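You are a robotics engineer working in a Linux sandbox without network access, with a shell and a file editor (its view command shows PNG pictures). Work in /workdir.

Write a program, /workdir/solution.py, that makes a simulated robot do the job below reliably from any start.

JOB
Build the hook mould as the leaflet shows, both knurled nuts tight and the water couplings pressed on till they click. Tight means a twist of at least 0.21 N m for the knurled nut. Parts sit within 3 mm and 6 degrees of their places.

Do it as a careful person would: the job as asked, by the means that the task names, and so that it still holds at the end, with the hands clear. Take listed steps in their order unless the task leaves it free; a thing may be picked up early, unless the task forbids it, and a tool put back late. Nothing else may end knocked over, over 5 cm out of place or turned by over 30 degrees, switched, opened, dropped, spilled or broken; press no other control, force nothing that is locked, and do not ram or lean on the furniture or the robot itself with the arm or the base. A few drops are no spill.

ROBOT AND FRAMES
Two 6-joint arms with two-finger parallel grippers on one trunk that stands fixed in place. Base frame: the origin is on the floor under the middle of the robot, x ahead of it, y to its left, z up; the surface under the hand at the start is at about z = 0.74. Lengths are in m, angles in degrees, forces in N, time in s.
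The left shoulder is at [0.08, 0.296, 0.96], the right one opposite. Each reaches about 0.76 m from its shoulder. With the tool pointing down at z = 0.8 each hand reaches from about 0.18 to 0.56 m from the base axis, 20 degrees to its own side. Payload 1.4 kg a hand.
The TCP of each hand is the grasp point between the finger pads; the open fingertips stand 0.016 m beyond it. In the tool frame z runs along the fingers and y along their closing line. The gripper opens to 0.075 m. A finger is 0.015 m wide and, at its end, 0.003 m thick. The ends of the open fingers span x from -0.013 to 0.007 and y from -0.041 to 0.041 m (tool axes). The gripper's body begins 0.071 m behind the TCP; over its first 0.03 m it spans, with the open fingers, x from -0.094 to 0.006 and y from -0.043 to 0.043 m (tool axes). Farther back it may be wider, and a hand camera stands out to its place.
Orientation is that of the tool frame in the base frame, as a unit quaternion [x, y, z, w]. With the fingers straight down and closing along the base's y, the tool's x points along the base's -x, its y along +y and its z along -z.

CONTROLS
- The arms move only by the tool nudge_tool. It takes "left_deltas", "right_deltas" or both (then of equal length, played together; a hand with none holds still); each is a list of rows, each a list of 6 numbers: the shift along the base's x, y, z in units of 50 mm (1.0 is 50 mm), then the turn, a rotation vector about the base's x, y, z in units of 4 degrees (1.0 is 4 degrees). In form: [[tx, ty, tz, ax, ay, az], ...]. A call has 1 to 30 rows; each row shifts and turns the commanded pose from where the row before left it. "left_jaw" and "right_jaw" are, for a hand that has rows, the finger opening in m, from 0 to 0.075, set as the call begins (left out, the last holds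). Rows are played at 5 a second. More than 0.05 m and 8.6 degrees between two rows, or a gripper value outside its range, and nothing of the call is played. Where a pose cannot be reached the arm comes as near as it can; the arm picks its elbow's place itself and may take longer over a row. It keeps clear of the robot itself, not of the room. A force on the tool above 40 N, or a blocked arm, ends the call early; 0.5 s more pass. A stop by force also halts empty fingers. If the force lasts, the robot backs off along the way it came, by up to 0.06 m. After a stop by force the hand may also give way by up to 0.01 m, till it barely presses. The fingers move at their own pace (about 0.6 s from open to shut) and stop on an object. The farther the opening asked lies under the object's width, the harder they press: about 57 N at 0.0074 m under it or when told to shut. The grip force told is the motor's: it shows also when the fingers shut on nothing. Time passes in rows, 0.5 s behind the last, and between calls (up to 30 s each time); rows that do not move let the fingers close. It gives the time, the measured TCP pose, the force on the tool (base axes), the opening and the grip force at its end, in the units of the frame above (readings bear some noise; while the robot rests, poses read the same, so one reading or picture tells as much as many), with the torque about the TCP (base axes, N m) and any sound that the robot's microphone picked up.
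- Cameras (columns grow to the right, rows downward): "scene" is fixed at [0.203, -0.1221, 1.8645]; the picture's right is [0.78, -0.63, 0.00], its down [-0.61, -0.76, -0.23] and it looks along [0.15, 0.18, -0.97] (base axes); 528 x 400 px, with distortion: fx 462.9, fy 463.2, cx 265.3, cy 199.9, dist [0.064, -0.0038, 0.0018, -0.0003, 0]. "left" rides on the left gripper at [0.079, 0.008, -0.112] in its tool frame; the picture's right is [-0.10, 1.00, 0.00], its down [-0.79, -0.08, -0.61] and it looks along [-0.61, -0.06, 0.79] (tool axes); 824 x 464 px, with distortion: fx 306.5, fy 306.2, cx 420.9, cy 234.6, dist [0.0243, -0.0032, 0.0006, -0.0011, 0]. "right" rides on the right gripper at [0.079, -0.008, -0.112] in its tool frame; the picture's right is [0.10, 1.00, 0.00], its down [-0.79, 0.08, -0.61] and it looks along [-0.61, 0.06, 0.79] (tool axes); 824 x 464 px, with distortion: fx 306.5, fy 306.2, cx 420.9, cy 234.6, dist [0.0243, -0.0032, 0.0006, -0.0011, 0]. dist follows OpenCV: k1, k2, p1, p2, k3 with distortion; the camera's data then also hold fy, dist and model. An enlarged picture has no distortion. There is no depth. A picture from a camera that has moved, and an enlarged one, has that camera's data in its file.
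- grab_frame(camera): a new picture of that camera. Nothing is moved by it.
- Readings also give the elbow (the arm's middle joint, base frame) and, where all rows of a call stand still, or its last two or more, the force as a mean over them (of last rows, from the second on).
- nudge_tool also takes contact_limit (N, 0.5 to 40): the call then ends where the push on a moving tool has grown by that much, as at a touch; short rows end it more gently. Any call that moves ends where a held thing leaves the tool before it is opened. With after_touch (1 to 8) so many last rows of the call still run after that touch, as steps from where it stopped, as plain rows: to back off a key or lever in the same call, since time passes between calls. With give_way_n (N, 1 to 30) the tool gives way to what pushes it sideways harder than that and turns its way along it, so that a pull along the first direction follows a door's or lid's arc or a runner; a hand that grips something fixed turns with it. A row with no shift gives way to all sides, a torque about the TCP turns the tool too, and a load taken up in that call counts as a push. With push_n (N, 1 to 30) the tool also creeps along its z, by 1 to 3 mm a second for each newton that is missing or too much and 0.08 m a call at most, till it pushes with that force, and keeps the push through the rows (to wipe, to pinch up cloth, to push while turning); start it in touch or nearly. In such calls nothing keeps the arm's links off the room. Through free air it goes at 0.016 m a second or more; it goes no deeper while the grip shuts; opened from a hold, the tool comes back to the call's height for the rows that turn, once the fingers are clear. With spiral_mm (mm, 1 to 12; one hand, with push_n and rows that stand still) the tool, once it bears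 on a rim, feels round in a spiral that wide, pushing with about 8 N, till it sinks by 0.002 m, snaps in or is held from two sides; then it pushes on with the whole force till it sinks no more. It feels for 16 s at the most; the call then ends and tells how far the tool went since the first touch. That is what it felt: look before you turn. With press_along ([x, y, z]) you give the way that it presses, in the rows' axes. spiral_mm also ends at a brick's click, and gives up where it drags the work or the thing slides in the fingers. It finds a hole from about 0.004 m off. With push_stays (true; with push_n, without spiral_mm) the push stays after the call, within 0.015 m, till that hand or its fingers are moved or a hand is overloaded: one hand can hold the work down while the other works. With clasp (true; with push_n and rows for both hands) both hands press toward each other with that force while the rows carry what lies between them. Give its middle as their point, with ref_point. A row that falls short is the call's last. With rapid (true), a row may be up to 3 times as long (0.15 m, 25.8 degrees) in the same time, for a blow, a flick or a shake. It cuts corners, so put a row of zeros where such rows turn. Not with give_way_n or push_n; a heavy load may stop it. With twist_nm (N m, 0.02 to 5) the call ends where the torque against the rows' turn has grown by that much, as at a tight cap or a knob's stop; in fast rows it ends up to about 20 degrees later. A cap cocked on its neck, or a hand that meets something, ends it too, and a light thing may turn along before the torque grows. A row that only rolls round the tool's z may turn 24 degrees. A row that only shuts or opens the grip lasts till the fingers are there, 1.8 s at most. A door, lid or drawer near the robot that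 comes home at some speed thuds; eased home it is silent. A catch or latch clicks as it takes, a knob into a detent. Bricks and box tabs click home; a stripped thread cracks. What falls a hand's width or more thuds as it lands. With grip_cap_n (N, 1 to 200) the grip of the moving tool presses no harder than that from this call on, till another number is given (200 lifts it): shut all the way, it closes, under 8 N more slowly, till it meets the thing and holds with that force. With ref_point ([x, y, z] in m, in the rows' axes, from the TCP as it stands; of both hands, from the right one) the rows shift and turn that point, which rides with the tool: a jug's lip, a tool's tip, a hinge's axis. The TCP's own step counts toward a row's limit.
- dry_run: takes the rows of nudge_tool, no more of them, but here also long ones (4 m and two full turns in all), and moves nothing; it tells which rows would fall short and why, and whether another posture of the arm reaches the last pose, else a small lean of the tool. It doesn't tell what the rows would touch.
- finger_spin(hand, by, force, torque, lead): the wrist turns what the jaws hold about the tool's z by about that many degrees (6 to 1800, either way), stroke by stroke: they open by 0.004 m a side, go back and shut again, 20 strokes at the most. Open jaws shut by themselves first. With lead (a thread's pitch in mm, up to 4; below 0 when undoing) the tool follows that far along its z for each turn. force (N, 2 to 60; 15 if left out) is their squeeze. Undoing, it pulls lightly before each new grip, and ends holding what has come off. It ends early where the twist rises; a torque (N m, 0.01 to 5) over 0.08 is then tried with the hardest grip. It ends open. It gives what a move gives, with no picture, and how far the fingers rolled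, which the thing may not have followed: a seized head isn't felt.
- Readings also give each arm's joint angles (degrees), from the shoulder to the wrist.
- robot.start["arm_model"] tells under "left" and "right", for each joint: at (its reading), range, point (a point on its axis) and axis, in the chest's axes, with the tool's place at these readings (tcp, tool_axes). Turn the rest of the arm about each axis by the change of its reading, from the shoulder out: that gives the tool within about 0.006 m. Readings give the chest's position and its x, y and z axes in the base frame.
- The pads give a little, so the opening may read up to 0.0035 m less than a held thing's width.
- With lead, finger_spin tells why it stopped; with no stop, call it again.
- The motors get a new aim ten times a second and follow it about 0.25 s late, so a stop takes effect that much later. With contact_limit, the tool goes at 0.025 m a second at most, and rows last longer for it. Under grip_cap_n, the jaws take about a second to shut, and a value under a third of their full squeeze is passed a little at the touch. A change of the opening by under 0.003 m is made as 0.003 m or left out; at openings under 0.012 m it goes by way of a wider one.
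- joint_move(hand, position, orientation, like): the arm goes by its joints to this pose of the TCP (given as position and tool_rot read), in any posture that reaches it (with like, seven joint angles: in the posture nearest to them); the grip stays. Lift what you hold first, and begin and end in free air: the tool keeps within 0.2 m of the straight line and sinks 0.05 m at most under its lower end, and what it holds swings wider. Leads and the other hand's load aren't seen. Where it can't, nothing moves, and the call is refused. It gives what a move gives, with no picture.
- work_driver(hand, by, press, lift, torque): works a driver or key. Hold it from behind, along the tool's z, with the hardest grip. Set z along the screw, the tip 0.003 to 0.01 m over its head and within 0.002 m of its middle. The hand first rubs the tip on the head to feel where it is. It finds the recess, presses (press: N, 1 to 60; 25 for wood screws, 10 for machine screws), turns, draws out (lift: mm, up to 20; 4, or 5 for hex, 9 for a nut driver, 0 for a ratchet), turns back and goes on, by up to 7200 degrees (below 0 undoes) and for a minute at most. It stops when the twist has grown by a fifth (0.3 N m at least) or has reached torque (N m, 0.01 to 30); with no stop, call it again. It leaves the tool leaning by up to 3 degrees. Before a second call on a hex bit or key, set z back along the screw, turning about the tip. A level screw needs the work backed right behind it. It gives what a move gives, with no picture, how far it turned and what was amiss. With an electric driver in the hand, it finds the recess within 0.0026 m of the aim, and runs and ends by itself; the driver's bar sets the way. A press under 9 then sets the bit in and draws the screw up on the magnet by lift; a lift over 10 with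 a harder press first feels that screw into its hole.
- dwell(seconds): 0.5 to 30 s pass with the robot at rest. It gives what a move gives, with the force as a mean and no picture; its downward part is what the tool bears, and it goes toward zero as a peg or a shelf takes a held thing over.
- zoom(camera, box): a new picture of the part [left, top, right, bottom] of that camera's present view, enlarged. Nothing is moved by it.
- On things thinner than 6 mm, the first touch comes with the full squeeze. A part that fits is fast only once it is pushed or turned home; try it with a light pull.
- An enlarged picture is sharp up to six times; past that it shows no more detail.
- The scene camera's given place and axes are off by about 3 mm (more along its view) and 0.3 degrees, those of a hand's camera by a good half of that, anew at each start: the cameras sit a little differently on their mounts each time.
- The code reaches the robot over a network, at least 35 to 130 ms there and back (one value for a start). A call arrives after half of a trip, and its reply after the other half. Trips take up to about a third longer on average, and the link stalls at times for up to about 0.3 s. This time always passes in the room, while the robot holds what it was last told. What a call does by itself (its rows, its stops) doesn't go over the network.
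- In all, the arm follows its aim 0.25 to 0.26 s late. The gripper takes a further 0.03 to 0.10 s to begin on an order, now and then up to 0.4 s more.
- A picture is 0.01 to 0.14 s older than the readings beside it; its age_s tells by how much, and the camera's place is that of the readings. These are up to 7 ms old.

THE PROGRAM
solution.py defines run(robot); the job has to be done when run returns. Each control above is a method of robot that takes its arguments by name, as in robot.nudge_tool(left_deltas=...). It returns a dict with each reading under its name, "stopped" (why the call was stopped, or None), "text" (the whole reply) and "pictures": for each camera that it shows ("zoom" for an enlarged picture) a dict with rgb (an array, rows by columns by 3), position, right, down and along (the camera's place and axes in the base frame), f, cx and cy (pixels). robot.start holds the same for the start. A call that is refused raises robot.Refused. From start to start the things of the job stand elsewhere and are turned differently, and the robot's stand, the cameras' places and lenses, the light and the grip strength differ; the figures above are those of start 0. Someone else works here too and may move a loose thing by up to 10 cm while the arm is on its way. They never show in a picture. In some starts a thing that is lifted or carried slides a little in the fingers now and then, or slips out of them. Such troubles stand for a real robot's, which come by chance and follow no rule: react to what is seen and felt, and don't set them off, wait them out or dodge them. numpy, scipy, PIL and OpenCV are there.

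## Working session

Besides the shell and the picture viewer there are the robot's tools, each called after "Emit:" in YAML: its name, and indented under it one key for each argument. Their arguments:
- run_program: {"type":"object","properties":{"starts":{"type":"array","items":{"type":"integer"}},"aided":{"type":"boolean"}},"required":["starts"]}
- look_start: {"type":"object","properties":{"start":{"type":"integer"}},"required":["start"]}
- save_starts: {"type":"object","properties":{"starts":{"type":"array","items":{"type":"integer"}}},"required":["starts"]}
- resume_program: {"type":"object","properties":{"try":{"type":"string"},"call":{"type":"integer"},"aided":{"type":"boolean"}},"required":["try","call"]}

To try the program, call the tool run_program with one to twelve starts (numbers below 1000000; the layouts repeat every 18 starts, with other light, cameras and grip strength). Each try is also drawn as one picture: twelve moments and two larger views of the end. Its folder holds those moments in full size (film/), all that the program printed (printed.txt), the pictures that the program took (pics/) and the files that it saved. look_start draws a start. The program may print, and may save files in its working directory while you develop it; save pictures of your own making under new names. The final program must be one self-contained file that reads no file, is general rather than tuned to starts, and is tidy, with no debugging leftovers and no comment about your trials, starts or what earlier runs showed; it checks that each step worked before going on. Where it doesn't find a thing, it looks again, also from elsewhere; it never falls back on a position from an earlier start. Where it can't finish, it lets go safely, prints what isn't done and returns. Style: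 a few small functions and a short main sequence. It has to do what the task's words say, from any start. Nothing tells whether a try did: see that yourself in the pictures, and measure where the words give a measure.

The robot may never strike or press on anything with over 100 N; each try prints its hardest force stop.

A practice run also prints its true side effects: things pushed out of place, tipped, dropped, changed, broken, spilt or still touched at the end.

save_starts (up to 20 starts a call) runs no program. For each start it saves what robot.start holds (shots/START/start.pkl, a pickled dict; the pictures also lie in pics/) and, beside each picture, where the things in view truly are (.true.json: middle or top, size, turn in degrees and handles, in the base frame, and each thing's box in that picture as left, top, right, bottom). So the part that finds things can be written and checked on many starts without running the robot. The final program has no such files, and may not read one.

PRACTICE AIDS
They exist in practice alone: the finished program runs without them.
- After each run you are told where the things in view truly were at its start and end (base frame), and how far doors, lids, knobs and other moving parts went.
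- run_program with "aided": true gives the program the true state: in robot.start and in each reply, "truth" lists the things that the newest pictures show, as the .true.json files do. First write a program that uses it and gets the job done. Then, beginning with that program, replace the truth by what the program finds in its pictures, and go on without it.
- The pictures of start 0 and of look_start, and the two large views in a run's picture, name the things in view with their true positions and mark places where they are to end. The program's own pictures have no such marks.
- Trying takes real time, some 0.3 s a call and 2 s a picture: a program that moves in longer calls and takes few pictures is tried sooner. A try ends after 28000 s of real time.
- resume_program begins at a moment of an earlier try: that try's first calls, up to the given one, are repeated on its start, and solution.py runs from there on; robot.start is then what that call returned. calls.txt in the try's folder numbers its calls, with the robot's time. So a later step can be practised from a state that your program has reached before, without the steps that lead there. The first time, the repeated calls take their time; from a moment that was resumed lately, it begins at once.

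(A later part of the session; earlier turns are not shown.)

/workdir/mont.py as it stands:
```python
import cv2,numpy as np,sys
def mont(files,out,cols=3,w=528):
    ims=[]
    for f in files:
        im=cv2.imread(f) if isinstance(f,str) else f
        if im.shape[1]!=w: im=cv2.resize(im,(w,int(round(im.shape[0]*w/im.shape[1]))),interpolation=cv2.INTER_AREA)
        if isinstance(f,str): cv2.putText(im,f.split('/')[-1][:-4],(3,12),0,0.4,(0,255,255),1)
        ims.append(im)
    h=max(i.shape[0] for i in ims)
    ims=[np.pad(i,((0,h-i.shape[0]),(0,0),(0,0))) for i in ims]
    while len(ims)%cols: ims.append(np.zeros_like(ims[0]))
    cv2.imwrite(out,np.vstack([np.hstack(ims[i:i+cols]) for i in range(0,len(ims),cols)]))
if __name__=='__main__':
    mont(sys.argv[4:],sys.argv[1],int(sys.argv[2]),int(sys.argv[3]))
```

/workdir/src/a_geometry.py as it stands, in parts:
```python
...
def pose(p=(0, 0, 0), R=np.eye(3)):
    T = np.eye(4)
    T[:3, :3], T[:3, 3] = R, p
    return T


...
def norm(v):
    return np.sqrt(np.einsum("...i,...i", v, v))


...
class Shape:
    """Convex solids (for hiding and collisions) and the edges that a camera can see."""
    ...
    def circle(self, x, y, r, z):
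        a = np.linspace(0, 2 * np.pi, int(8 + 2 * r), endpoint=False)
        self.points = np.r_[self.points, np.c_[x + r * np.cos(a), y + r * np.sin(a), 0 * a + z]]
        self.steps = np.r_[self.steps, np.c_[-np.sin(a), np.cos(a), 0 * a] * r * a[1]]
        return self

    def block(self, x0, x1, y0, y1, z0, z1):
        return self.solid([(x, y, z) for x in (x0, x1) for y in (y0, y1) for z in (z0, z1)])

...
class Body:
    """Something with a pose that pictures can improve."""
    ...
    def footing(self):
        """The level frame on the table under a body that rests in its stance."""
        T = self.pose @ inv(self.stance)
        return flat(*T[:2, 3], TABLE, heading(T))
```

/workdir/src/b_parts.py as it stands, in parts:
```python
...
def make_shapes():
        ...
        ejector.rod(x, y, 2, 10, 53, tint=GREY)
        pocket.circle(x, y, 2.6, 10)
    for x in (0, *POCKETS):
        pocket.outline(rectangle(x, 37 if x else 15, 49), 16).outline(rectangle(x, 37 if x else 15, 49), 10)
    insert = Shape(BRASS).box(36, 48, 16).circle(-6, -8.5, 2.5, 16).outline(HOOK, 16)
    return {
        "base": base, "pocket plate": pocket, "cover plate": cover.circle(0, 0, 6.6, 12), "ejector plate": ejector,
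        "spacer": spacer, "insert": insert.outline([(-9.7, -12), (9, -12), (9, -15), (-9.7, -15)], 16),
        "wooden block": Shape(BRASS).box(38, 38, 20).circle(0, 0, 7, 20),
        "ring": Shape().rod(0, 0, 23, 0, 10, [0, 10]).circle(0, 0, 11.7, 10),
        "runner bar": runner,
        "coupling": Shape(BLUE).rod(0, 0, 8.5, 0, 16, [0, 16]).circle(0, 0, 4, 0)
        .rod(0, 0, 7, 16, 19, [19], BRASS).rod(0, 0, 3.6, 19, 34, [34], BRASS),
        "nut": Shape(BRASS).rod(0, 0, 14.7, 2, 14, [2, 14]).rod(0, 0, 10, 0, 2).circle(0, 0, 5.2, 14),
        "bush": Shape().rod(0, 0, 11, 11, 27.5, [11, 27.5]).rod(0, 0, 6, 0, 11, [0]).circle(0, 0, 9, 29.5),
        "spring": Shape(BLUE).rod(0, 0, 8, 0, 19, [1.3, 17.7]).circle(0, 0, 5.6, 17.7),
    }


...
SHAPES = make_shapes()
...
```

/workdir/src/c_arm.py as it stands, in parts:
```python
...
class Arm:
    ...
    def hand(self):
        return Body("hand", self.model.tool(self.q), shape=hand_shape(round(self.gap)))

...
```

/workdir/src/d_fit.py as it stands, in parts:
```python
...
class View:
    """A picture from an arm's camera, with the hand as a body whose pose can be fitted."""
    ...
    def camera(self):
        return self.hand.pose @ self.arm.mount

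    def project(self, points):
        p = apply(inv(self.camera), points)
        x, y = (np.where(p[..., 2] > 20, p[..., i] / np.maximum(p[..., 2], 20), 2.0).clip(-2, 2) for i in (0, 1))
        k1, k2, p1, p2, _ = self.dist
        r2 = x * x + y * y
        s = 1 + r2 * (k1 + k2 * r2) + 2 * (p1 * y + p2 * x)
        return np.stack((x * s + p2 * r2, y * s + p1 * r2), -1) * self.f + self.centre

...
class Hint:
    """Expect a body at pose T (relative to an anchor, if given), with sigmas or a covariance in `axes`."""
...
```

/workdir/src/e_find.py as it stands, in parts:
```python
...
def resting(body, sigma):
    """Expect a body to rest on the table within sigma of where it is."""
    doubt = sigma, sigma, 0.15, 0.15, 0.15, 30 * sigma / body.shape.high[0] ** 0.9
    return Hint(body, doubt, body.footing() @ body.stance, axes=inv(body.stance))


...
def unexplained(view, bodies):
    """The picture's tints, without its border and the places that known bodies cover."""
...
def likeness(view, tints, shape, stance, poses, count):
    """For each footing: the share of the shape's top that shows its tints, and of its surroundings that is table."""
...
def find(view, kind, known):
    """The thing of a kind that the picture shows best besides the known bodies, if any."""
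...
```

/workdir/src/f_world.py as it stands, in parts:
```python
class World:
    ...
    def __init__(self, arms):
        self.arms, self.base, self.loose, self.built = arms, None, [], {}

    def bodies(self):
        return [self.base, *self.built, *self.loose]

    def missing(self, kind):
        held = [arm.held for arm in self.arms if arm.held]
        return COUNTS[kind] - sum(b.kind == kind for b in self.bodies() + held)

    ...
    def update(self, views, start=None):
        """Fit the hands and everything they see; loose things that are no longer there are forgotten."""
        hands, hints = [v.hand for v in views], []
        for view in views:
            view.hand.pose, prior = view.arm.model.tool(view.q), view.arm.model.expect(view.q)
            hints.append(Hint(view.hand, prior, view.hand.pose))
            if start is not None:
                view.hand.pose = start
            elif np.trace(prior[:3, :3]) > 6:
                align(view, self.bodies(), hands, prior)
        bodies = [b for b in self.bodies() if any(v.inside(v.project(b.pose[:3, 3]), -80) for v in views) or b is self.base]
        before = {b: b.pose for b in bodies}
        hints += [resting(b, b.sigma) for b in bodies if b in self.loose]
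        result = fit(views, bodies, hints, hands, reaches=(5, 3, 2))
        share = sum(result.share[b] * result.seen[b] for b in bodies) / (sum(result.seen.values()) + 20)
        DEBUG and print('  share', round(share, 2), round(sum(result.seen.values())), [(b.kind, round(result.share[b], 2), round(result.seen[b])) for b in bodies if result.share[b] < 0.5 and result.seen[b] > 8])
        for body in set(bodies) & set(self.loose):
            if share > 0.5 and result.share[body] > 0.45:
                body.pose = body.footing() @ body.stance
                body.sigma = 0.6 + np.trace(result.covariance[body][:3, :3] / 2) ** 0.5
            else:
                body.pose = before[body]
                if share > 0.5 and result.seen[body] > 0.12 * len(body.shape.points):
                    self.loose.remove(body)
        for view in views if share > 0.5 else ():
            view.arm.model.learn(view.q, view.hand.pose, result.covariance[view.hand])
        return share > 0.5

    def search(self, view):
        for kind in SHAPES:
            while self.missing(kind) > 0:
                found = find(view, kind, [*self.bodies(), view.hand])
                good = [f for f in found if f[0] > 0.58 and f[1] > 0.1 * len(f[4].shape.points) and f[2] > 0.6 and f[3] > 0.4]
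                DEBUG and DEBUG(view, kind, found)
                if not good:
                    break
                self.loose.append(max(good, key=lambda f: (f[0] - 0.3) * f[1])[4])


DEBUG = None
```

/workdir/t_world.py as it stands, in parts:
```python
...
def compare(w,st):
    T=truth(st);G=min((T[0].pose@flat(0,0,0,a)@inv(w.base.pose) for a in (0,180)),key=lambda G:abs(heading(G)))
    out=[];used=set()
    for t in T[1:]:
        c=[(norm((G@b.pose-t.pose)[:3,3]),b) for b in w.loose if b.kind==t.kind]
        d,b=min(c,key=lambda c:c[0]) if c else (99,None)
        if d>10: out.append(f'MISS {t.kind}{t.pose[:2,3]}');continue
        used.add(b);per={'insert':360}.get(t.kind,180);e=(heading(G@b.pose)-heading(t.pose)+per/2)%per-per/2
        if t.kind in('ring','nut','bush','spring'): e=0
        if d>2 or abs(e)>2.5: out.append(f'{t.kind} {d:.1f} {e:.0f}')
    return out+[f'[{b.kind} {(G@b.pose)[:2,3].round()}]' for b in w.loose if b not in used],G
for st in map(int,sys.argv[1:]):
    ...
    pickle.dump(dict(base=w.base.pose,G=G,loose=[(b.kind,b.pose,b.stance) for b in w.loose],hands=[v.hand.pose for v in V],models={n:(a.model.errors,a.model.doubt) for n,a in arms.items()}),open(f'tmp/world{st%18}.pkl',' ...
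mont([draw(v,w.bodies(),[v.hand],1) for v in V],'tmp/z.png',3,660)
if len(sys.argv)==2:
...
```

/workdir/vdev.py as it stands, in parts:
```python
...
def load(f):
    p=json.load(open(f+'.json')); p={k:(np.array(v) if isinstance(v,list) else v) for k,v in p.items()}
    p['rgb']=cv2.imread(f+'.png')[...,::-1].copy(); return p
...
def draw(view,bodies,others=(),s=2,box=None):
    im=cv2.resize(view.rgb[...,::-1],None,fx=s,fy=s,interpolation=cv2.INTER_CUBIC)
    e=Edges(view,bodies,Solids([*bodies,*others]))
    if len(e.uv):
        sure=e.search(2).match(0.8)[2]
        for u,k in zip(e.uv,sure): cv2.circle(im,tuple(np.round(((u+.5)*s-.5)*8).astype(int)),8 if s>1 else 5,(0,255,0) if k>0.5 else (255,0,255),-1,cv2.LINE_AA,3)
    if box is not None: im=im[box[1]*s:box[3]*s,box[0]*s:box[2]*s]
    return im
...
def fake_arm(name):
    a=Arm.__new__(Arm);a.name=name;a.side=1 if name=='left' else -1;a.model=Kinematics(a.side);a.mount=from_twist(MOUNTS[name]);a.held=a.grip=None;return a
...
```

Emit:
run_program:
  starts: [45,46,47,48,49,50,51,52,53]

```text
start 45: the program ran to its end; ended at 109 s after 79 calls; force stops 0; side effects: none; picture: runs/013_start45/film.png
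truly, at the start (base frame, m): mould base middle [0.442, -0.017, 0.789], turned 93.0 degrees; spacer block middle [0.327, 0.164, 0.755], turned 51.0 degrees; return spring middle [0.601, 0.009, 0.75], turned 42.0 degrees; spacer block middle [0.255, -0.355, 0.755], turned -64.0 degrees; return spring middle [0.359, -0.133, 0.75], turned 180.0 degrees; ejector plate middle [0.53, -0.01, 0.767], turned -89.0 degrees; pocket plate middle [0.594, 0.246, 0.748], turned -1.0 degrees; cavity insert middle [0.242, 0.285, 0.748], turned -167.0 degrees; cavity insert middle [0.572, 0.134, 0.748], turned 18.0 degrees; cavity insert middle [0.329, -0.277, 0.748], turned 151.0 degrees; cavity insert middle [0.588, -0.154, 0.748], turned -170.0 degrees; runner bar middle [0.304, 0.273, 0.748], turned -167.0 degrees; cover plate middle [0.513, -0.341, 0.751], turned -106.0 degrees; sprue bush middle [0.228, 0.133, 0.755], turned -2.0 degrees; locating ring middle [0.333, -0.459, 0.745], turned 173.0 degrees; knurled nut middle [0.425, 0.167, 0.747], turned -120.0 degrees
truly, at the end (base frame, m): mould base middle [0.442, -0.017, 0.789], turned 93.0 degrees; spacer block middle [0.327, 0.164, 0.755], turned 51.0 degrees; return spring middle [0.601, 0.009, 0.75], turned 42.0 degrees; spacer block middle [0.255, -0.355, 0.755], turned -64.0 degrees; return spring middle [0.359, -0.133, 0.75], turned 180.0 degrees; ejector plate middle [0.53, -0.01, 0.767], turned -89.0 degrees; pocket plate middle [0.594, 0.246, 0.748], turned -1.0 degrees; cavity insert middle [0.242, 0.285, 0.748], turned -167.0 degrees; cavity insert middle [0.572, 0.134, 0.748], turned 18.0 degrees; cavity insert middle [0.329, -0.277, 0.748], turned 151.0 degrees; cavity insert middle [0.588, -0.154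, 0.748], turned -170.0 degrees; runner bar middle [0.304, 0.273, 0.748], turned -167.0 degrees; cover plate middle [0.513, -0.341, 0.751], turned -106.0 degrees; sprue bush middle [0.228, 0.133, 0.755], turned -2.0 degrees; locating ring middle [0.333, -0.459, 0.745], turned 173.0 degrees; knurled nut middle [0.425, 0.167, 0.747], turned -120.0 degrees

start 46: the program ran to its end; ended at 49 s after 27 calls; force stops 0; side effects: none; picture: runs/013_start46/film.png
truly, at the start (base frame, m): mould base middle [0.513, -0.039, 0.789], turned -87.0 degrees; spacer block middle [0.409, 0.226, 0.755], turned -177.0 degrees; return spring middle [0.428, 0.106, 0.75], turned -174.0 degrees; spacer block middle [0.621, -0.402, 0.755], turned 88.0 degrees; return spring middle [0.686, 0.0, 0.75], turned -7.0 degrees; ejector plate middle [0.626, -0.09, 0.767], turned -92.0 degrees; pocket plate middle [0.628, 0.254, 0.748], turned -106.0 degrees; cavity insert middle [0.349, 0.028, 0.748], turned 71.0 degrees; cavity insert middle [0.516, 0.15, 0.748], turned -14.0 degrees; cavity insert middle [0.383, -0.271, 0.748], turned -49.0 degrees; cavity insert middle [0.502, -0.435, 0.748], turned -109.0 degrees; runner bar middle [0.339, 0.192, 0.748], turned -13.0 degrees; cover plate middle [0.395, -0.471, 0.751], turned 88.0 degrees; sprue bush middle [0.409, 0.039, 0.755], turned -5.0 degrees; locating ring middle [0.575, -0.475, 0.745], turned -167.0 degrees; knurled nut middle [0.526, 0.381, 0.747], turned 140.0 degrees
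truly, at the end (base frame, m): mould base middle [0.513, -0.039, 0.789], turned -87.0 degrees; spacer block middle [0.409, 0.226, 0.755], turned -177.0 degrees; return spring middle [0.428, 0.106, 0.75], turned -174.0 degrees; spacer block middle [0.621, -0.402, 0.755], turned 88.0 degrees; return spring middle [0.686, 0.0, 0.75], turned -7.0 degrees; ejector plate middle [0.626, -0.09, 0.767], turned -92.0 degrees; pocket plate middle [0.628, 0.254, 0.748], turned -106.0 degrees; cavity insert middle [0.349, 0.028, 0.748], turned 71.0 degrees; cavity insert middle [0.516, 0.15, 0.748], turned -14.0 degrees; cavity insert middle [0.383, -0.271, 0.748], turned -49.0 degrees; cavity insert middle [0.502, -0.435, 0.748], turned -109.0 degrees; runner bar middle [0.339, 0.192, 0.748], turned -13.0 degrees; cover plate middle [0.395, -0.471, 0.751], turned 88.0 degrees; sprue bush middle [0.409, 0.039, 0.755], turned -5.0 degrees; locating ring middle [0.575, -0.475, 0.745], turned -167.0 degrees; knurled nut middle [0.526, 0.381, 0.747], turned 140.0 degrees

start 47: the program ran to its end; ended at 46 s after 27 calls; force stops 0; side effects: none; picture: runs/013_start47/film.png
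truly, at the start (base frame, m): mould base middle [0.415, -0.082, 0.789], turned -93.0 degrees; spacer block middle [0.439, 0.319, 0.755], turned -14.0 degrees; return spring middle [0.271, -0.01, 0.75], turned 161.0 degrees; spacer block middle [0.669, -0.315, 0.755], turned 63.0 degrees; return spring middle [0.371, -0.335, 0.75], turned 155.0 degrees; ejector plate middle [0.547, -0.024, 0.767], turned -84.0 degrees; pocket plate middle [0.508, 0.283, 0.748], turned 89.0 degrees; cavity insert middle [0.33, 0.304, 0.748], turned 179.0 degrees; cavity insert middle [0.247, 0.081, 0.748], turned 165.0 degrees; cavity insert middle [0.299, -0.162, 0.748], turned 77.0 degrees; cavity insert middle [0.316, -0.231, 0.748], turned -124.0 degrees; runner bar middle [0.377, 0.101, 0.748], turned 8.0 degrees; cover plate middle [0.518, -0.299, 0.751], turned -95.0 degrees; sprue bush middle [0.237, 0.259, 0.755], turned -15.0 degrees; locating ring middle [0.304, -0.43, 0.745], turned 155.0 degrees; knurled nut middle [0.307, 0.133, 0.747], turned -72.0 degrees
truly, at the end (base frame, m): mould base middle [0.415, -0.082, 0.789], turned -93.0 degrees; spacer block middle [0.439, 0.319, 0.755], turned -14.0 degrees; return spring middle [0.271, -0.01, 0.75], turned 161.0 degrees; spacer block middle [0.669, -0.315, 0.755], turned 63.0 degrees; return spring middle [0.371, -0.335, 0.75], turned 155.0 degrees; ejector plate middle [0.547, -0.024, 0.767], turned -84.0 degrees; pocket plate middle [0.508, 0.283, 0.748], turned 89.0 degrees; cavity insert middle [0.33, 0.304, 0.748], turned 179.0 degrees; cavity insert middle [0.247, 0.081, 0.748], turned 165.0 degrees; cavity insert middle [0.299, -0.162, 0.748], turned 77.0 degrees; cavity insert middle [0.316, -0.231,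 0.748], turned -124.0 degrees; runner bar middle [0.377, 0.101, 0.748], turned 8.0 degrees; cover plate middle [0.518, -0.299, 0.751], turned -95.0 degrees; sprue bush middle [0.237, 0.259, 0.755], turned -15.0 degrees; locating ring middle [0.304, -0.43, 0.745], turned 155.0 degrees; knurled nut middle [0.307, 0.133, 0.747], turned -72.0 degrees

start 48: the program ran to its end; ended at 50 s after 27 calls; force stops 0; side effects: none; picture: runs/013_start48/film.png
truly, at the start (base frame, m): mould base middle [0.402, 0.081, 0.789], turned -90.0 degrees; spacer block middle [0.307, 0.241, 0.755], turned -37.0 degrees; return spring middle [0.395, 0.462, 0.75], turned 0.0 degrees; spacer block middle [0.27, -0.151, 0.755], turned 113.0 degrees; return spring middle [0.307, 0.102, 0.75], turned 101.0 degrees; ejector plate middle [0.554, 0.085, 0.767], turned 94.0 degrees; pocket plate middle [0.501, 0.312, 0.748], turned -90.0 degrees; cavity insert middle [0.258, -0.058, 0.748], turned -156.0 degrees; cavity insert middle [0.408, 0.409, 0.748], turned -178.0 degrees; cavity insert middle [0.382, -0.153, 0.748], turned -180.0 degrees; cavity insert middle [0.34, -0.088, 0.748], turned -101.0 degrees; runner bar middle [0.268, 0.138, 0.748], turned 92.0 degrees; cover plate middle [0.541, -0.16, 0.751], turned -85.0 degrees; sprue bush middle [0.334, -0.29, 0.755], turned 87.0 degrees; locating ring middle [0.454, -0.27, 0.745], turned 163.0 degrees; knurled nut middle [0.593, 0.325, 0.747], turned 77.0 degrees
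truly, at the end (base frame, m): mould base middle [0.402, 0.081, 0.789], turned -90.0 degrees; spacer block middle [0.307, 0.241, 0.755], turned -37.0 degrees; return spring middle [0.395, 0.462, 0.75], turned 0.0 degrees; spacer block middle [0.27, -0.151, 0.755], turned 113.0 degrees; return spring middle [0.307, 0.102, 0.75], turned 101.0 degrees; ejector plate middle [0.554, 0.085, 0.767], turned 94.0 degrees; pocket plate middle [0.501, 0.312, 0.748], turned -90.0 degrees; cavity insert middle [0.258, -0.058, 0.748], turned -156.0 degrees; cavity insert middle [0.408, 0.409, 0.748], turned -178.0 degrees; cavity insert middle [0.382, -0.153, 0.748], turned -180.0 degrees; cavity insert middle [0.34, -0.088, 0.748], turned -101.0 degrees; runner bar middle [0.268, 0.138, 0.748], turned 92.0 degrees; cover plate middle [0.541, -0.16, 0.751], turned -85.0 degrees; sprue bush middle [0.334, -0.29, 0.755], turned 87.0 degrees; locating ring middle [0.454, -0.27, 0.745], turned 163.0 degrees; knurled nut middle [0.593, 0.325, 0.747], turned 77.0 degrees

start 49: the program ran to its end; ended at 50 s after 27 calls; force stops 0; side effects: none; picture: runs/013_start49/film.png
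truly, at the start (base frame, m): mould base middle [0.459, 0.04, 0.789], turned -101.0 degrees; spacer block middle [0.371, 0.231, 0.755], turned 83.0 degrees; return spring middle [0.669, 0.505, 0.75], turned 133.0 degrees; spacer block middle [0.53, -0.182, 0.755], turned 49.0 degrees; return spring middle [0.668, -0.265, 0.75], turned 19.0 degrees; ejector plate middle [0.584, -0.008, 0.767], turned -86.0 degrees; pocket plate middle [0.604, 0.352, 0.748], turned -89.0 degrees; cavity insert middle [0.305, 0.071, 0.748], turned -52.0 degrees; cavity insert middle [0.495, 0.245, 0.748], turned -73.0 degrees; cavity insert middle [0.355, -0.077, 0.748], turned 8.0 degrees; cavity insert middle [0.398, -0.204, 0.748], turned -71.0 degrees; runner bar middle [0.535, 0.325, 0.748], turned 19.0 degrees; cover plate middle [0.546, -0.362, 0.751], turned 95.0 degrees; sprue bush middle [0.346, 0.133, 0.755], turned 166.0 degrees; locating ring middle [0.412, -0.35, 0.745], turned -173.0 degrees; knurled nut middle [0.335, 0.474, 0.747], turned 45.0 degrees
truly, at the end (base frame, m): mould base middle [0.459, 0.04, 0.789], turned -101.0 degrees; spacer block middle [0.371, 0.231, 0.755], turned 83.0 degrees; return spring middle [0.669, 0.505, 0.75], turned 133.0 degrees; spacer block middle [0.53, -0.182, 0.755], turned 49.0 degrees; return spring middle [0.668, -0.265, 0.75], turned 19.0 degrees; ejector plate middle [0.584, -0.008, 0.767], turned -86.0 degrees; pocket plate middle [0.604, 0.352, 0.748], turned -89.0 degrees; cavity insert middle [0.305, 0.071, 0.748], turned -52.0 degrees; cavity insert middle [0.495, 0.245, 0.748], turned -73.0 degrees; cavity insert middle [0.355, -0.077, 0.748], turned 8.0 degrees; cavity insert middle [0.398, -0.204, 0.748],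 turned -71.0 degrees; runner bar middle [0.535, 0.325, 0.748], turned 19.0 degrees; cover plate middle [0.546, -0.362, 0.751], turned 95.0 degrees; sprue bush middle [0.346, 0.133, 0.755], turned 166.0 degrees; locating ring middle [0.412, -0.35, 0.745], turned -173.0 degrees; knurled nut middle [0.335, 0.474, 0.747], turned 45.0 degrees

start 50: the program ran to its end; ended at 49 s after 27 calls; force stops 0; side effects: none; picture: runs/013_start50/film.png
truly, at the start (base frame, m): mould base middle [0.458, 0.02, 0.789], turned 77.0 degrees; spacer block middle [0.429, 0.413, 0.755], turned 56.0 degrees; return spring middle [0.397, 0.255, 0.75], turned -129.0 degrees; spacer block middle [0.295, -0.209, 0.755], turned -46.0 degrees; return spring middle [0.286, -0.137, 0.75], turned 59.0 degrees; ejector plate middle [0.592, 0.015, 0.767], turned 86.0 degrees; pocket plate middle [0.688, 0.34, 0.748], turned -13.0 degrees; cavity insert middle [0.384, 0.331, 0.748], turned 110.0 degrees; cavity insert middle [0.486, 0.211, 0.748], turned 25.0 degrees; cavity insert middle [0.325, 0.123, 0.748], turned -64.0 degrees; cavity insert middle [0.373, -0.167, 0.748], turned 85.0 degrees; runner bar middle [0.547, -0.172, 0.748], turned -173.0 degrees; cover plate middle [0.564, -0.356, 0.751], turned -99.0 degrees; sprue bush middle [0.363, -0.244, 0.755], turned 7.0 degrees; locating ring middle [0.438, -0.248, 0.745], turned 23.0 degrees; knurled nut middle [0.486, 0.483, 0.747], turned -20.0 degrees
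truly, at the end (base frame, m): mould base middle [0.458, 0.02, 0.789], turned 77.0 degrees; spacer block middle [0.429, 0.413, 0.755], turned 56.0 degrees; return spring middle [0.397, 0.255, 0.75], turned -129.0 degrees; spacer block middle [0.295, -0.209, 0.755], turned -46.0 degrees; return spring middle [0.286, -0.137, 0.75], turned 59.0 degrees; ejector plate middle [0.592, 0.015, 0.767], turned 86.0 degrees; pocket plate middle [0.688, 0.34, 0.748], turned -13.0 degrees; cavity insert middle [0.384, 0.331, 0.748], turned 110.0 degrees; cavity insert middle [0.486, 0.211, 0.748], turned 25.0 degrees; cavity insert middle [0.325, 0.123, 0.748], turned -64.0 degrees; cavity insert middle [0.373, -0.167, 0.748], turned 85.0 degrees; runner bar middle [0.547, -0.172, 0.748], turned -173.0 degrees; cover plate middle [0.564, -0.356, 0.751], turned -99.0 degrees; sprue bush middle [0.363, -0.244, 0.755], turned 7.0 degrees; locating ring middle [0.438, -0.248, 0.745], turned 23.0 degrees; knurled nut middle [0.486, 0.483, 0.747], turned -20.0 degrees

start 51: the program ran to its end; ended at 50 s after 27 calls; force stops 0; side effects: none; picture: runs/013_start51/film.png
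truly, at the start (base frame, m): mould base middle [0.383, -0.096, 0.789], turned -90.0 degrees; spacer block middle [0.274, 0.197, 0.755], turned -118.0 degrees; return spring middle [0.295, 0.302, 0.75], turned -166.0 degrees; spacer block middle [0.454, -0.449, 0.755], turned 25.0 degrees; return spring middle [0.374, -0.313, 0.75], turned 170.0 degrees; ejector plate middle [0.565, -0.113, 0.767], turned -94.0 degrees; pocket plate middle [0.533, 0.168, 0.748], turned -91.0 degrees; cavity insert middle [0.413, 0.26, 0.748], turned 42.0 degrees; cavity insert middle [0.256, 0.066, 0.748], turned 155.0 degrees; cavity insert middle [0.282, -0.052, 0.748], turned 23.0 degrees; cavity insert middle [0.233, -0.241, 0.748], turned 7.0 degrees; runner bar middle [0.369, 0.079, 0.748], turned -6.0 degrees; cover plate middle [0.553, -0.419, 0.751], turned -96.0 degrees; sprue bush middle [0.365, -0.448, 0.755], turned 95.0 degrees; locating ring middle [0.358, -0.378, 0.745], turned 96.0 degrees; knurled nut middle [0.627, 0.148, 0.747], turned -47.0 degrees
truly, at the end (base frame, m): mould base middle [0.383, -0.096, 0.789], turned -90.0 degrees; spacer block middle [0.274, 0.197, 0.755], turned -118.0 degrees; return spring middle [0.295, 0.302, 0.75], turned -166.0 degrees; spacer block middle [0.454, -0.449, 0.755], turned 25.0 degrees; return spring middle [0.374, -0.313, 0.75], turned 170.0 degrees; ejector plate middle [0.565, -0.113, 0.767], turned -94.0 degrees; pocket plate middle [0.533, 0.168, 0.748], turned -91.0 degrees; cavity insert middle [0.413, 0.26, 0.748], turned 42.0 degrees; cavity insert middle [0.256, 0.066, 0.748], turned 155.0 degrees; cavity insert middle [0.282, -0.052, 0.748], turned 23.0 degrees; cavity insert middle [0.233, -0.241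, 0.748], turned 7.0 degrees; runner bar middle [0.369, 0.079, 0.748], turned -6.0 degrees; cover plate middle [0.553, -0.419, 0.751], turned -96.0 degrees; sprue bush middle [0.365, -0.448, 0.755], turned 95.0 degrees; locating ring middle [0.358, -0.378, 0.745], turned 96.0 degrees; knurled nut middle [0.627, 0.148, 0.747], turned -47.0 degrees

start 52: the program ran to its end; ended at 49 s after 27 calls; force stops 0; side effects: none; picture: runs/013_start52/film.png
truly, at the start (base frame, m): mould base middle [0.46, -0.01, 0.789], turned -90.0 degrees; spacer block middle [0.402, 0.222, 0.755], turned -98.0 degrees; return spring middle [0.502, 0.364, 0.75], turned 91.0 degrees; spacer block middle [0.281, 0.107, 0.755], turned -11.0 degrees; return spring middle [0.425, -0.351, 0.75], turned -89.0 degrees; ejector plate middle [0.584, 0.099, 0.767], turned 77.0 degrees; pocket plate middle [0.6, 0.263, 0.748], turned -175.0 degrees; cavity insert middle [0.373, 0.335, 0.748], turned -15.0 degrees; cavity insert middle [0.36, 0.05, 0.748], turned 176.0 degrees; cavity insert middle [0.372, -0.174, 0.748], turned 25.0 degrees; cavity insert middle [0.59, -0.118, 0.748], turned -114.0 degrees; runner bar middle [0.296, -0.147, 0.748], turned -109.0 degrees; cover plate middle [0.552, -0.367, 0.751], turned -91.0 degrees; sprue bush middle [0.293, 0.017, 0.755], turned -85.0 degrees; locating ring middle [0.465, -0.442, 0.745], turned 41.0 degrees; knurled nut middle [0.458, 0.422, 0.747], turned -163.0 degrees
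truly, at the end (base frame, m): mould base middle [0.46, -0.01, 0.789], turned -90.0 degrees; spacer block middle [0.402, 0.222, 0.755], turned -98.0 degrees; return spring middle [0.502, 0.364, 0.75], turned 91.0 degrees; spacer block middle [0.281, 0.107, 0.755], turned -11.0 degrees; return spring middle [0.425, -0.351, 0.75], turned -89.0 degrees; ejector plate middle [0.584, 0.099, 0.767], turned 77.0 degrees; pocket plate middle [0.6, 0.263, 0.748], turned -175.0 degrees; cavity insert middle [0.373, 0.335, 0.748], turned -15.0 degrees; cavity insert middle [0.36, 0.05, 0.748], turned 176.0 degrees; cavity insert middle [0.372, -0.174, 0.748], turned 25.0 degrees; cavity insert middle [0.59, -0.118, 0.748], turned -114.0 degrees; runner bar middle [0.296, -0.147, 0.748], turned -109.0 degrees; cover plate middle [0.552, -0.367, 0.751], turned -91.0 degrees; sprue bush middle [0.293, 0.017, 0.755], turned -85.0 degrees; locating ring middle [0.465, -0.442, 0.745], turned 41.0 degrees; knurled nut middle [0.458, 0.422, 0.747], turned -163.0 degrees

start 53: the program ran to its end; ended at 47 s after 27 calls; force stops 0; side effects: none; picture: runs/013_start53/film.png
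truly, at the start (base frame, m): mould base middle [0.367, -0.079, 0.789], turned -89.0 degrees; spacer block middle [0.34, 0.193, 0.755], turned 28.0 degrees; return spring middle [0.309, 0.364, 0.75], turned -14.0 degrees; spacer block middle [0.337, -0.413, 0.755], turned 57.0 degrees; return spring middle [0.493, -0.226, 0.75], turned -97.0 degrees; ejector plate middle [0.466, -0.092, 0.767], turned -88.0 degrees; pocket plate middle [0.437, 0.195, 0.748], turned -100.0 degrees; cavity insert middle [0.528, 0.203, 0.748], turned 1.0 degrees; cavity insert middle [0.241, 0.117, 0.748], turned 86.0 degrees; cavity insert middle [0.188, -0.433, 0.748], turned 34.0 degrees; cavity insert middle [0.493, -0.272, 0.748], turned 93.0 degrees; runner bar middle [0.544, -0.141, 0.748], turned -171.0 degrees; cover plate middle [0.549, -0.359, 0.751], turned 10.0 degrees; sprue bush middle [0.263, -0.26, 0.755], turned 64.0 degrees; locating ring middle [0.215, -0.347, 0.745], turned -19.0 degrees; water coupling middle [0.259, 0.176, 0.749], turned -57.0 degrees
truly, at the end (base frame, m): mould base middle [0.367, -0.079, 0.789], turned -89.0 degrees; spacer block middle [0.34, 0.193, 0.755], turned 28.0 degrees; return spring middle [0.309, 0.364, 0.75], turned -14.0 degrees; spacer block middle [0.337, -0.413, 0.755], turned 57.0 degrees; return spring middle [0.493, -0.226, 0.75], turned -97.0 degrees; ejector plate middle [0.466, -0.092, 0.767], turned -88.0 degrees; pocket plate middle [0.437, 0.195, 0.748], turned -100.0 degrees; cavity insert middle [0.528, 0.203, 0.748], turned 1.0 degrees; cavity insert middle [0.241, 0.117, 0.748], turned 86.0 degrees; cavity insert middle [0.188, -0.433, 0.748], turned 34.0 degrees; cavity insert middle [0.493, -0.272,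 0.748], turned 93.0 degrees; runner bar middle [0.544, -0.141, 0.748], turned -171.0 degrees; cover plate middle [0.549, -0.359, 0.751], turned 10.0 degrees; sprue bush middle [0.263, -0.26, 0.755], turned 64.0 degrees; locating ring middle [0.215, -0.347, 0.745], turned -19.0 degrees; knurled nut middle [0.198, 0.257, 0.747], turned -110.0 degrees
```

```bash
cd /workdir
sed -i "s/NAMES={/NAMES={'water coupling':'coupling',/" vdev.py
cat > t_zoom.py <<'E'
from vdev import *
zl,B=pickle.load(open('runs/013_start45/zoom.pkl','rb'))
ims=[]
for i,z in enumerate(zl):
    print(i,[k for k,_ in z['zooms']])
    for j,(k,p) in enumerate(z['zooms']):
        if k in sys.argv[1:]:
            im=p['rgb'][...,::-1];h,w=im.shape[:2];im=im[:,w//2-h//2:w//2+h//2].copy();cv2.putText(im,f'{i}.{j}',(3,15),0,.6,(0,255,255));ims.append(im)
print(p['rgb'].shape,{k:v for k,v in p.items() if k!='rgb'})
mont(ims[:15],'tmp/z.png',5,360)
E
python3 t_zoom.py coupling spring nut bush
```

```text
0 ['spacer', 'wooden block', 'runner bar', 'nut', 'insert', 'bush']
1 ['spacer', 'runner bar', 'insert', 'bush']
2 ['pocket plate', 'runner bar', 'insert', 'coupling']
3 ['pocket plate', 'spacer', 'nut', 'bush', 'insert']
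4 ['insert', 'wooden block', 'bush', 'spacer']
5 ['ring', 'spacer', 'spring']
6 ['cover plate', 'insert', 'nut', 'spacer']
7 ['base', 'insert', 'wooden block', 'spring']
(460, 824, 3) {'position': array([ 0.37, -0.21,  1.  ]), 'right': array([-0.93,  0.37, -0.02]), 'down': array([0.29, 0.76, 0.59]), 'along': array([ 0.23,  0.54, -0.81]), 'f': 1818.2, 'cx': 124.7, 'cy': 913.0, 'age_s': 0.119}
```

View /workdir/tmp/z.png

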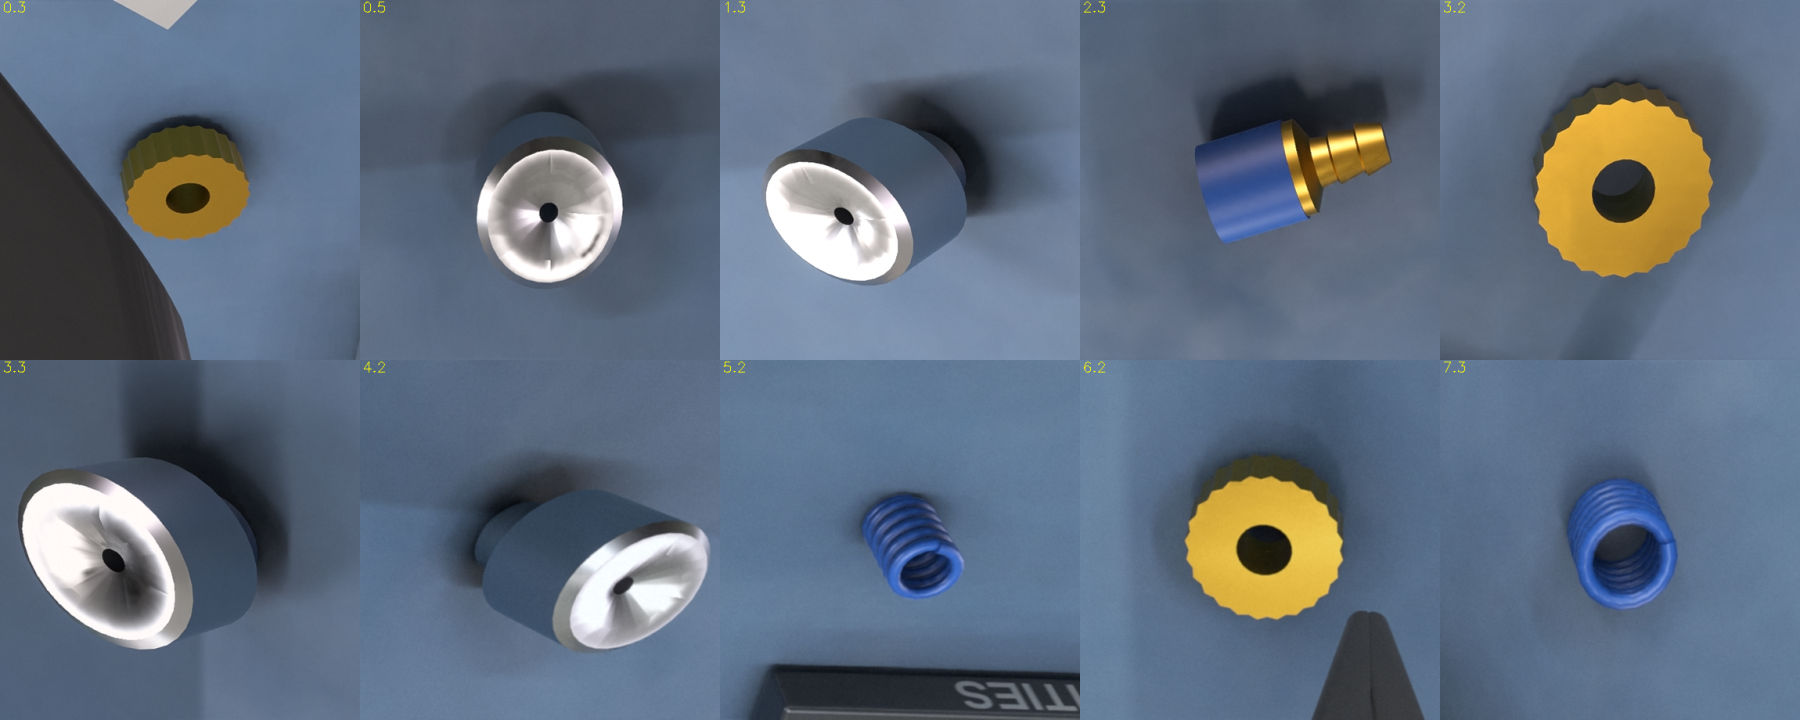

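```bash
cd /workdir && cat > t_zoom.py <<'E'
from vdev import *
zl,B=pickle.load(open('runs/013_start45/zoom.pkl','rb'))
B=[Body(k,T,s) for k,T,s in B]
for b in B:
    if b.kind=='coupling': T=b.footing();b.stance=STANCES['coupling'][0];b.pose=T@b.stance
ims=[];V=[];Z=[];hints=[]
for i,z in enumerate(zl):
    a=fake_arm(z['hand']);a.q=np.zeros(6);a.gap=0
    v=View(z['pic'],a);v.hand.pose=z['pose'];V.append(v);hints.append(Hint(v.hand,[1,1,1,.2,.2,.2],z['pose']))
    for j,(k,p) in enumerate(z['zooms']):
        u=View(p,a);u.hand=v.hand;Z.append((f'{i}.{j}',k,u))
hints+=[resting(b,2) for b in B[1:]]
H=[v.hand for v in V]
for v in V: v.hand.shape=Shape().block(0,1,0,1,-300,-299)
r=fit(V,B,hints,H,reaches=(3,2))
for n,k,u in Z:
    if k not in sys.argv[1:]: continue
    b=min([b for b in B if b.kind==k],key=lambda b:norm(u.project(b.pose[:3,3])-u.size/2));T=b.pose
    fit([u],[b],[resting(b,1)],reaches=(8,5))
    im=draw(u,[b],s=1);b.pose=T;h,w=im.shape[:2];im=im[40:-40,w//2-h//2+40:w//2+h//2-40].copy();cv2.putText(im,n+f' {norm(T[:3,3]-u.camera[:3,3])/1818:.3f}',(3,15),0,.5,(0,255,255));ims.append(im)
mont(ims[:int(os.environ.get('N',10))],'tmp/z.png',5,380)
E
N=15 python3 t_zoom.py coupling spring nut bush 'wooden block' ring base
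```

```text
(no output)
```

View /workdir/tmp/z.png

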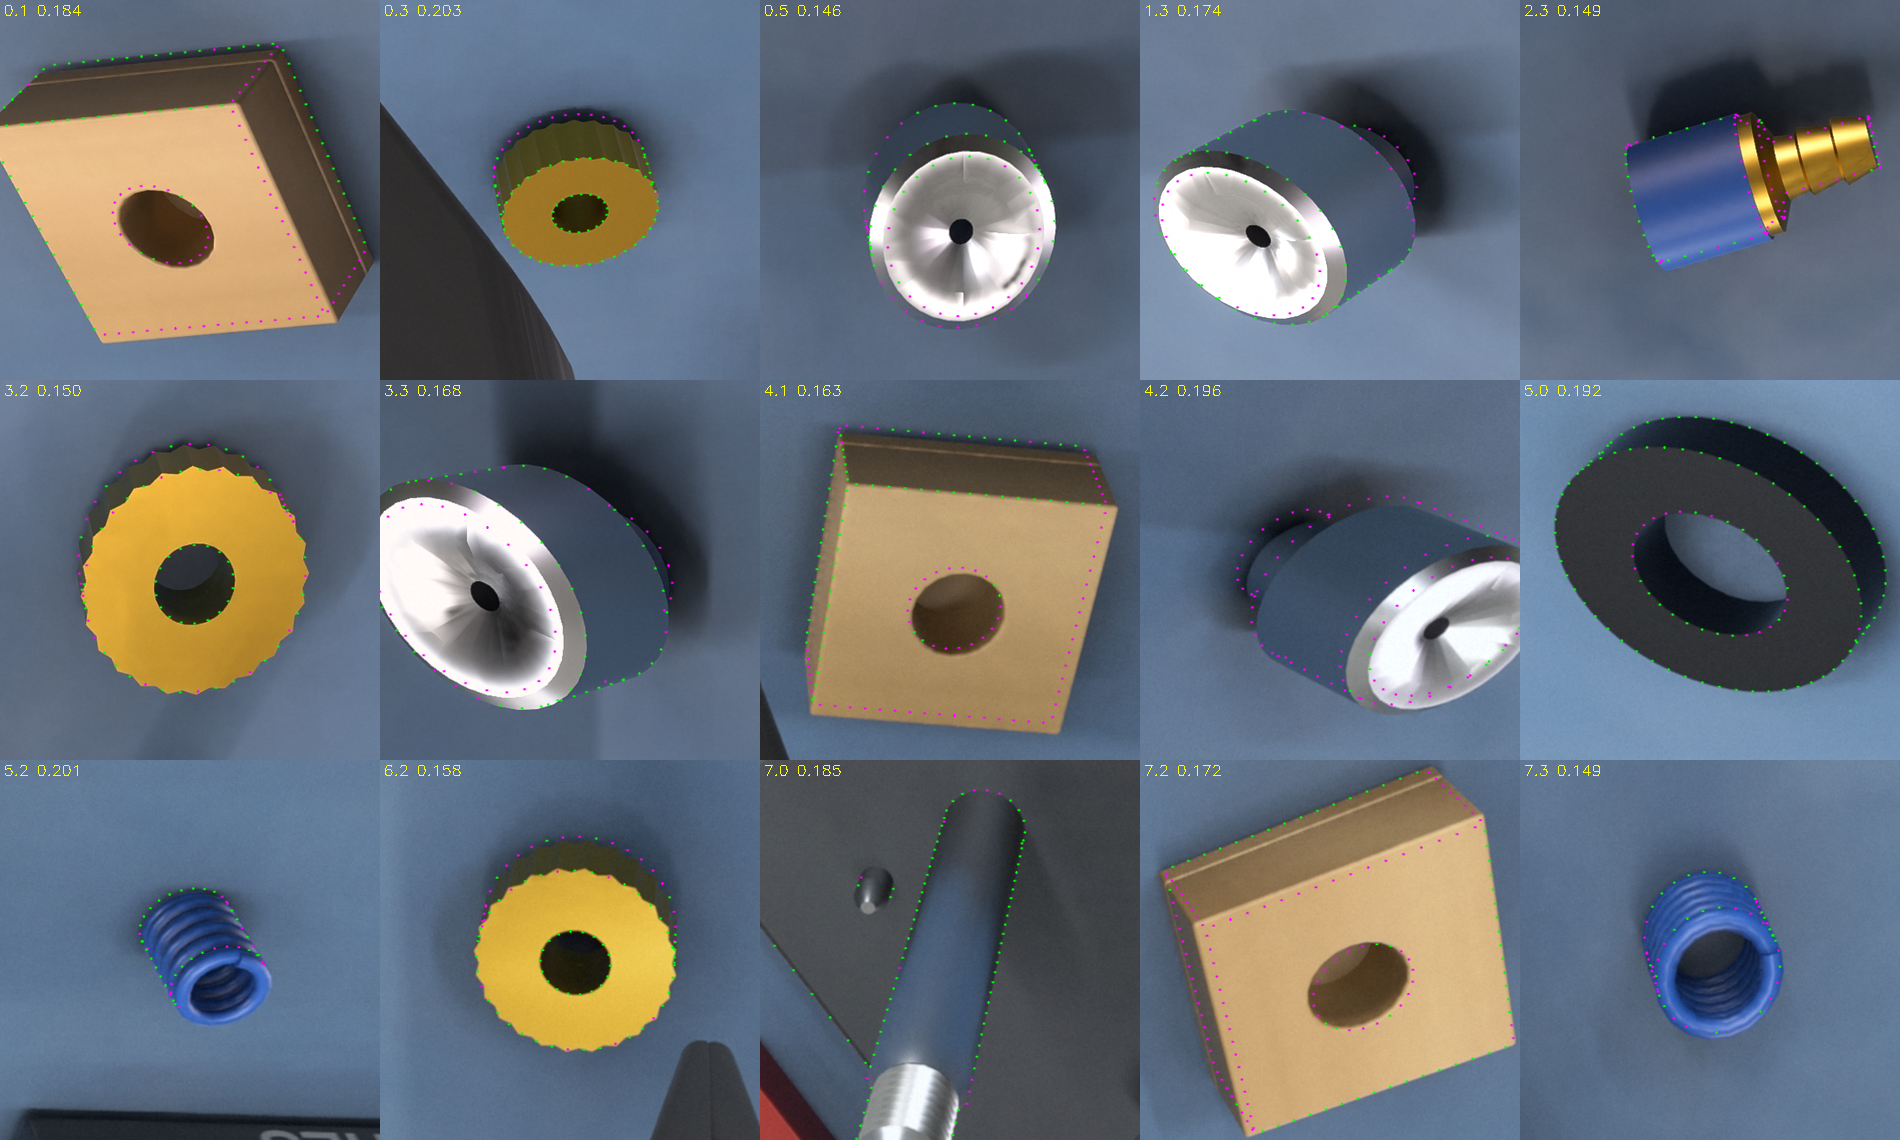

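```bash
cd /workdir && python3 - <<'E'
s=open('src/b_parts.py').read()
s=s.replace('box(38, 38, 20)','box(40, 40, 20)').replace('rod(0, 0, 14.7, 2, 14, [2, 14]).rod(0, 0, 10, 0, 2)','rod(0, 0, 14.7, 3.5, 14, [3.5, 14]).rod(0, 0, 10, 0, 3.5)')
s=s.replace('.rod(0, 0, 11, 11, 27.5, [11, 27.5]).rod(0, 0, 6, 0, 11, [0]).circle(0, 0, 9, 29.5)','.rod(0, 0, 11, 11.5, 28, [11.5, 28]).rod(0, 0, 5.8, 0, 11.5).circle(0, 0, 9.3, 29.7)')
s=s.replace('.rod(0, 0, 7, 16, 19, [19], BRASS).rod(0, 0, 3.6, 19, 34, [34], BRASS)','.rod(0, 0, 8.5, 16, 18.5, [18.5], BRASS).rod(0, 0, 3.8, 18.5, 34, [34], BRASS)')
s=s.replace('rod(0, 0, 8, 0, 19, [1.3, 17.7]).circle(0, 0, 5.6, 17.7)','rod(0, 0, 7.8, 0, 19, [1.3, 18]).circle(0, 0, 5.5, 18)')
open('src/b_parts.py','w').write(s)
s=open('src/f_world.py').read()
a=s.index('        for body in set(bodies)');b=s.index('        for view in views if share')
s=s[:a]+'''        for body in [b for b in bodies if b in self.loose]:
            if share > 0.5 and result.share[body] > 0.45:
                body.pose = body.footing() @ body.stance
                body.sigma = 0.6 + np.trace(result.covariance[body][:3, :3] / 2) ** 0.5
            else:
                body.pose = before[body]
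                if share > 0.5 and result.seen[body] > 0.12 * len(body.shape.points):
                    self.doubted.append(body)
'''+s[b:]
a=s.index('    def search(');b=s.index('DEBUG = None')
s=s[:a]+'''    def search(self, view):
        """Look for what is missing or doubted. A doubted thing is kept if its colour is still there."""
        doubted, self.doubted = self.doubted, []
        self.loose = [b for b in self.loose if b not in doubted]
        for kind in SHAPES:
            while self.missing(kind) > 0:
                found = find(view, kind, [*self.bodies(), view.hand])
                good = [f for f in found if f[0] > 0.55 and f[1] > 0.08 * len(f[4].shape.points) and f[2] > 0.6 and f[3] > 0.4]
                DEBUG and DEBUG(view, kind, found)
                if not good:
                    break
                self.loose.append(max(good, key=lambda f: (f[0] - 0.3) * f[1])[4])
            for body in [b for b in doubted if b.kind == kind and self.missing(kind) > 0]:
                tints = unexplained(view, [*self.bodies(), view.hand])
                if self.missing(kind) and likeness(view, tints, body.shape, body.stance, body.footing()[None], 100)[0] > 0.5:
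                    self.loose.append(body)
                    body.sigma = 5


'''+s[b:]
s=s.replace("self.arms, self.base, self.loose, self.built = arms, None, [], {}","self.arms, self.base, self.loose, self.doubted, self.built = arms, None, [], [], {}")
open('src/f_world.py','w').write(s)
s=open('t_world.py').read()
s=s.replace("if d>2 or abs(e)>2.5","if d>5 or abs(e)>4").replace("for b in w.loose if b not in used]","for b in w.loose if b not in used and b.kind not in('coupling','nut','wooden block')]")
open('t_world.py','w').write(s)
E
(python3 t_world.py `seq 36 44` & python3 t_world.py `seq 45 53`; wait)
```

```text
45 16 {}
46 18 {'ejector plate': 1} MISS ejector plate[626. -90.] pocket plate 5.2 -0
47 9 {'coupling': 1}
48 8 {}
49 7 {} spring 6.5 0 cover plate 5.6 -1 ring 5.2 0
50 9 {'coupling': 1}
51 9 {} MISS cover plate[ 553. -419.] [cover plate [ 557. -393.]]
52 12 {}
53 8 {}
36 8 {}
37 8 {}
38 12 {}
39 9 {}
40 18 {'ejector plate': 1} MISS ejector plate[646.  31.]
41 8 {}
42 14 {} MISS ring[ 327. -312.] [ring [696. 236.]]
43 10 {}
44 13 {}
```

```bash
cd /workdir && for s in 46 47 50; do python3 t_world.py $s | grep -v share; done;  K=cover\ plate python3 t_world.py 51 | sed 's/np.float64//g'; K=ring python3 t_world.py 42 | grep ring
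```

```text
46 19 {} pocket plate 5.1 -0
47 11 {'coupling': 1}
5 coupling [ 0.7  33.99  0.68  1.  ] 106 [329. 184.]
5 coupling [ 0.7  33.99  0.69  1.  ] 106 [329. 182.]
5 coupling [ 0.55 24.11  0.57  0.74] 106 [ 378. -329.]
5 coupling [ 0.52 27.38  0.6   0.84] 106 [ 368. -322.]
0 coupling [ 0.34 30.25  0.43  1.  ] 106 [264. -15.]
0 coupling [ 0.34 30.25  0.45  1.  ] 106 [264. -15.]
2 coupling [ 0.6  25.11  0.66  0.85] 106 [563. 190.]
2 coupling [ 0.53 23.15  0.55  0.75] 106 [571. 174.]
11 coupling [ 0.42 22.86  0.72  0.67] 106 [562. 187.]
11 coupling [ 0.41 22.06  0.73  0.74] 106 [563. 189.]
6 coupling [ 0.46 17.22  0.52  0.7 ] 106 [553. 175.]
6 coupling [ 0.44 10.19  0.4   0.76] 106 [551. 174.]
50 11 {'coupling': 1} pocket plate 5.1 -0
5 coupling [ 0.66 27.59  0.48  0.94] 106 [592. 477.]
5 coupling [ 0.65 29.35  0.74  0.9 ] 106 [468. 359.]
5 coupling [ 0.65 27.59  0.49  0.94] 106 [592. 477.]
5 coupling [ 0.43 44.44  0.45  0.83] 106 [ 278. -135.]
0 coupling [ 0.49 22.55  0.45  0.9 ] 106 [602. 490.]
0 coupling [ 0.35 23.28  0.52  0.9 ] 106 [577. 467.]
2 coupling [ 0.53 23.13  0.65  0.94] 106 [593. 477.]
2 coupling [ 0.4  27.8   0.54  0.94] 106 [453. 359.]
3 coupling [0.66 5.83 0.45 0.7 ] 106 [603. 485.]
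3 coupling [0.47 6.42 0.48 0.67] 106 [602. 481.]
  share 0.76 261 []
  share 0.72 789 []
  share 0.73 863 [('cover plate', (0.47), 38)]
  share 0.73 950 []
  share 0.69 797 []
  share 0.7 372 []
  share 0.72 1227 [('coupling', (0.44), 22), ('coupling', (0.45), 26)]
  share 0.73 1383 [('coupling', (0.48), 20)]
  share 0.71 992 []
  share 0.72 1208 [('coupling', (0.44), 23)]
  share 0.74 757 []
  share 0.68 515 []
51 9 {} MISS cover plate[ 553. -419.] [cover plate [ 557. -393.]]
5 cover plate [  0.56 141.42   0.71   0.48] 425 [ 557. -393.]
5 cover plate [  0.53 142.14   0.69   0.5 ] 425 [ 555. -388.]
2 ring [ 0.42 35.13  0.93  0.47] 139 [620. 245.]
2 ring [ 0.28 35.98  0.75  0.62] 139 [622. 202.]
1 ring [ 0.26 69.99  0.97  0.36] 139 [211.  -0.]
1 ring [ 0.22 43.47  0.98  0.4 ] 139 [436. 657.]
5 ring [ 0.44 21.78  0.51  0.58] 139 [687. 234.]
5 ring [ 0.34 21.16  0.58  0.63] 139 [515. 647.]
0 ring [ 0.85 57.9   0.76  0.94] 139 [ 327. -315.]
0 ring [ 0.41 57.72  0.46  1.  ] 139 [ 331. -325.]
```

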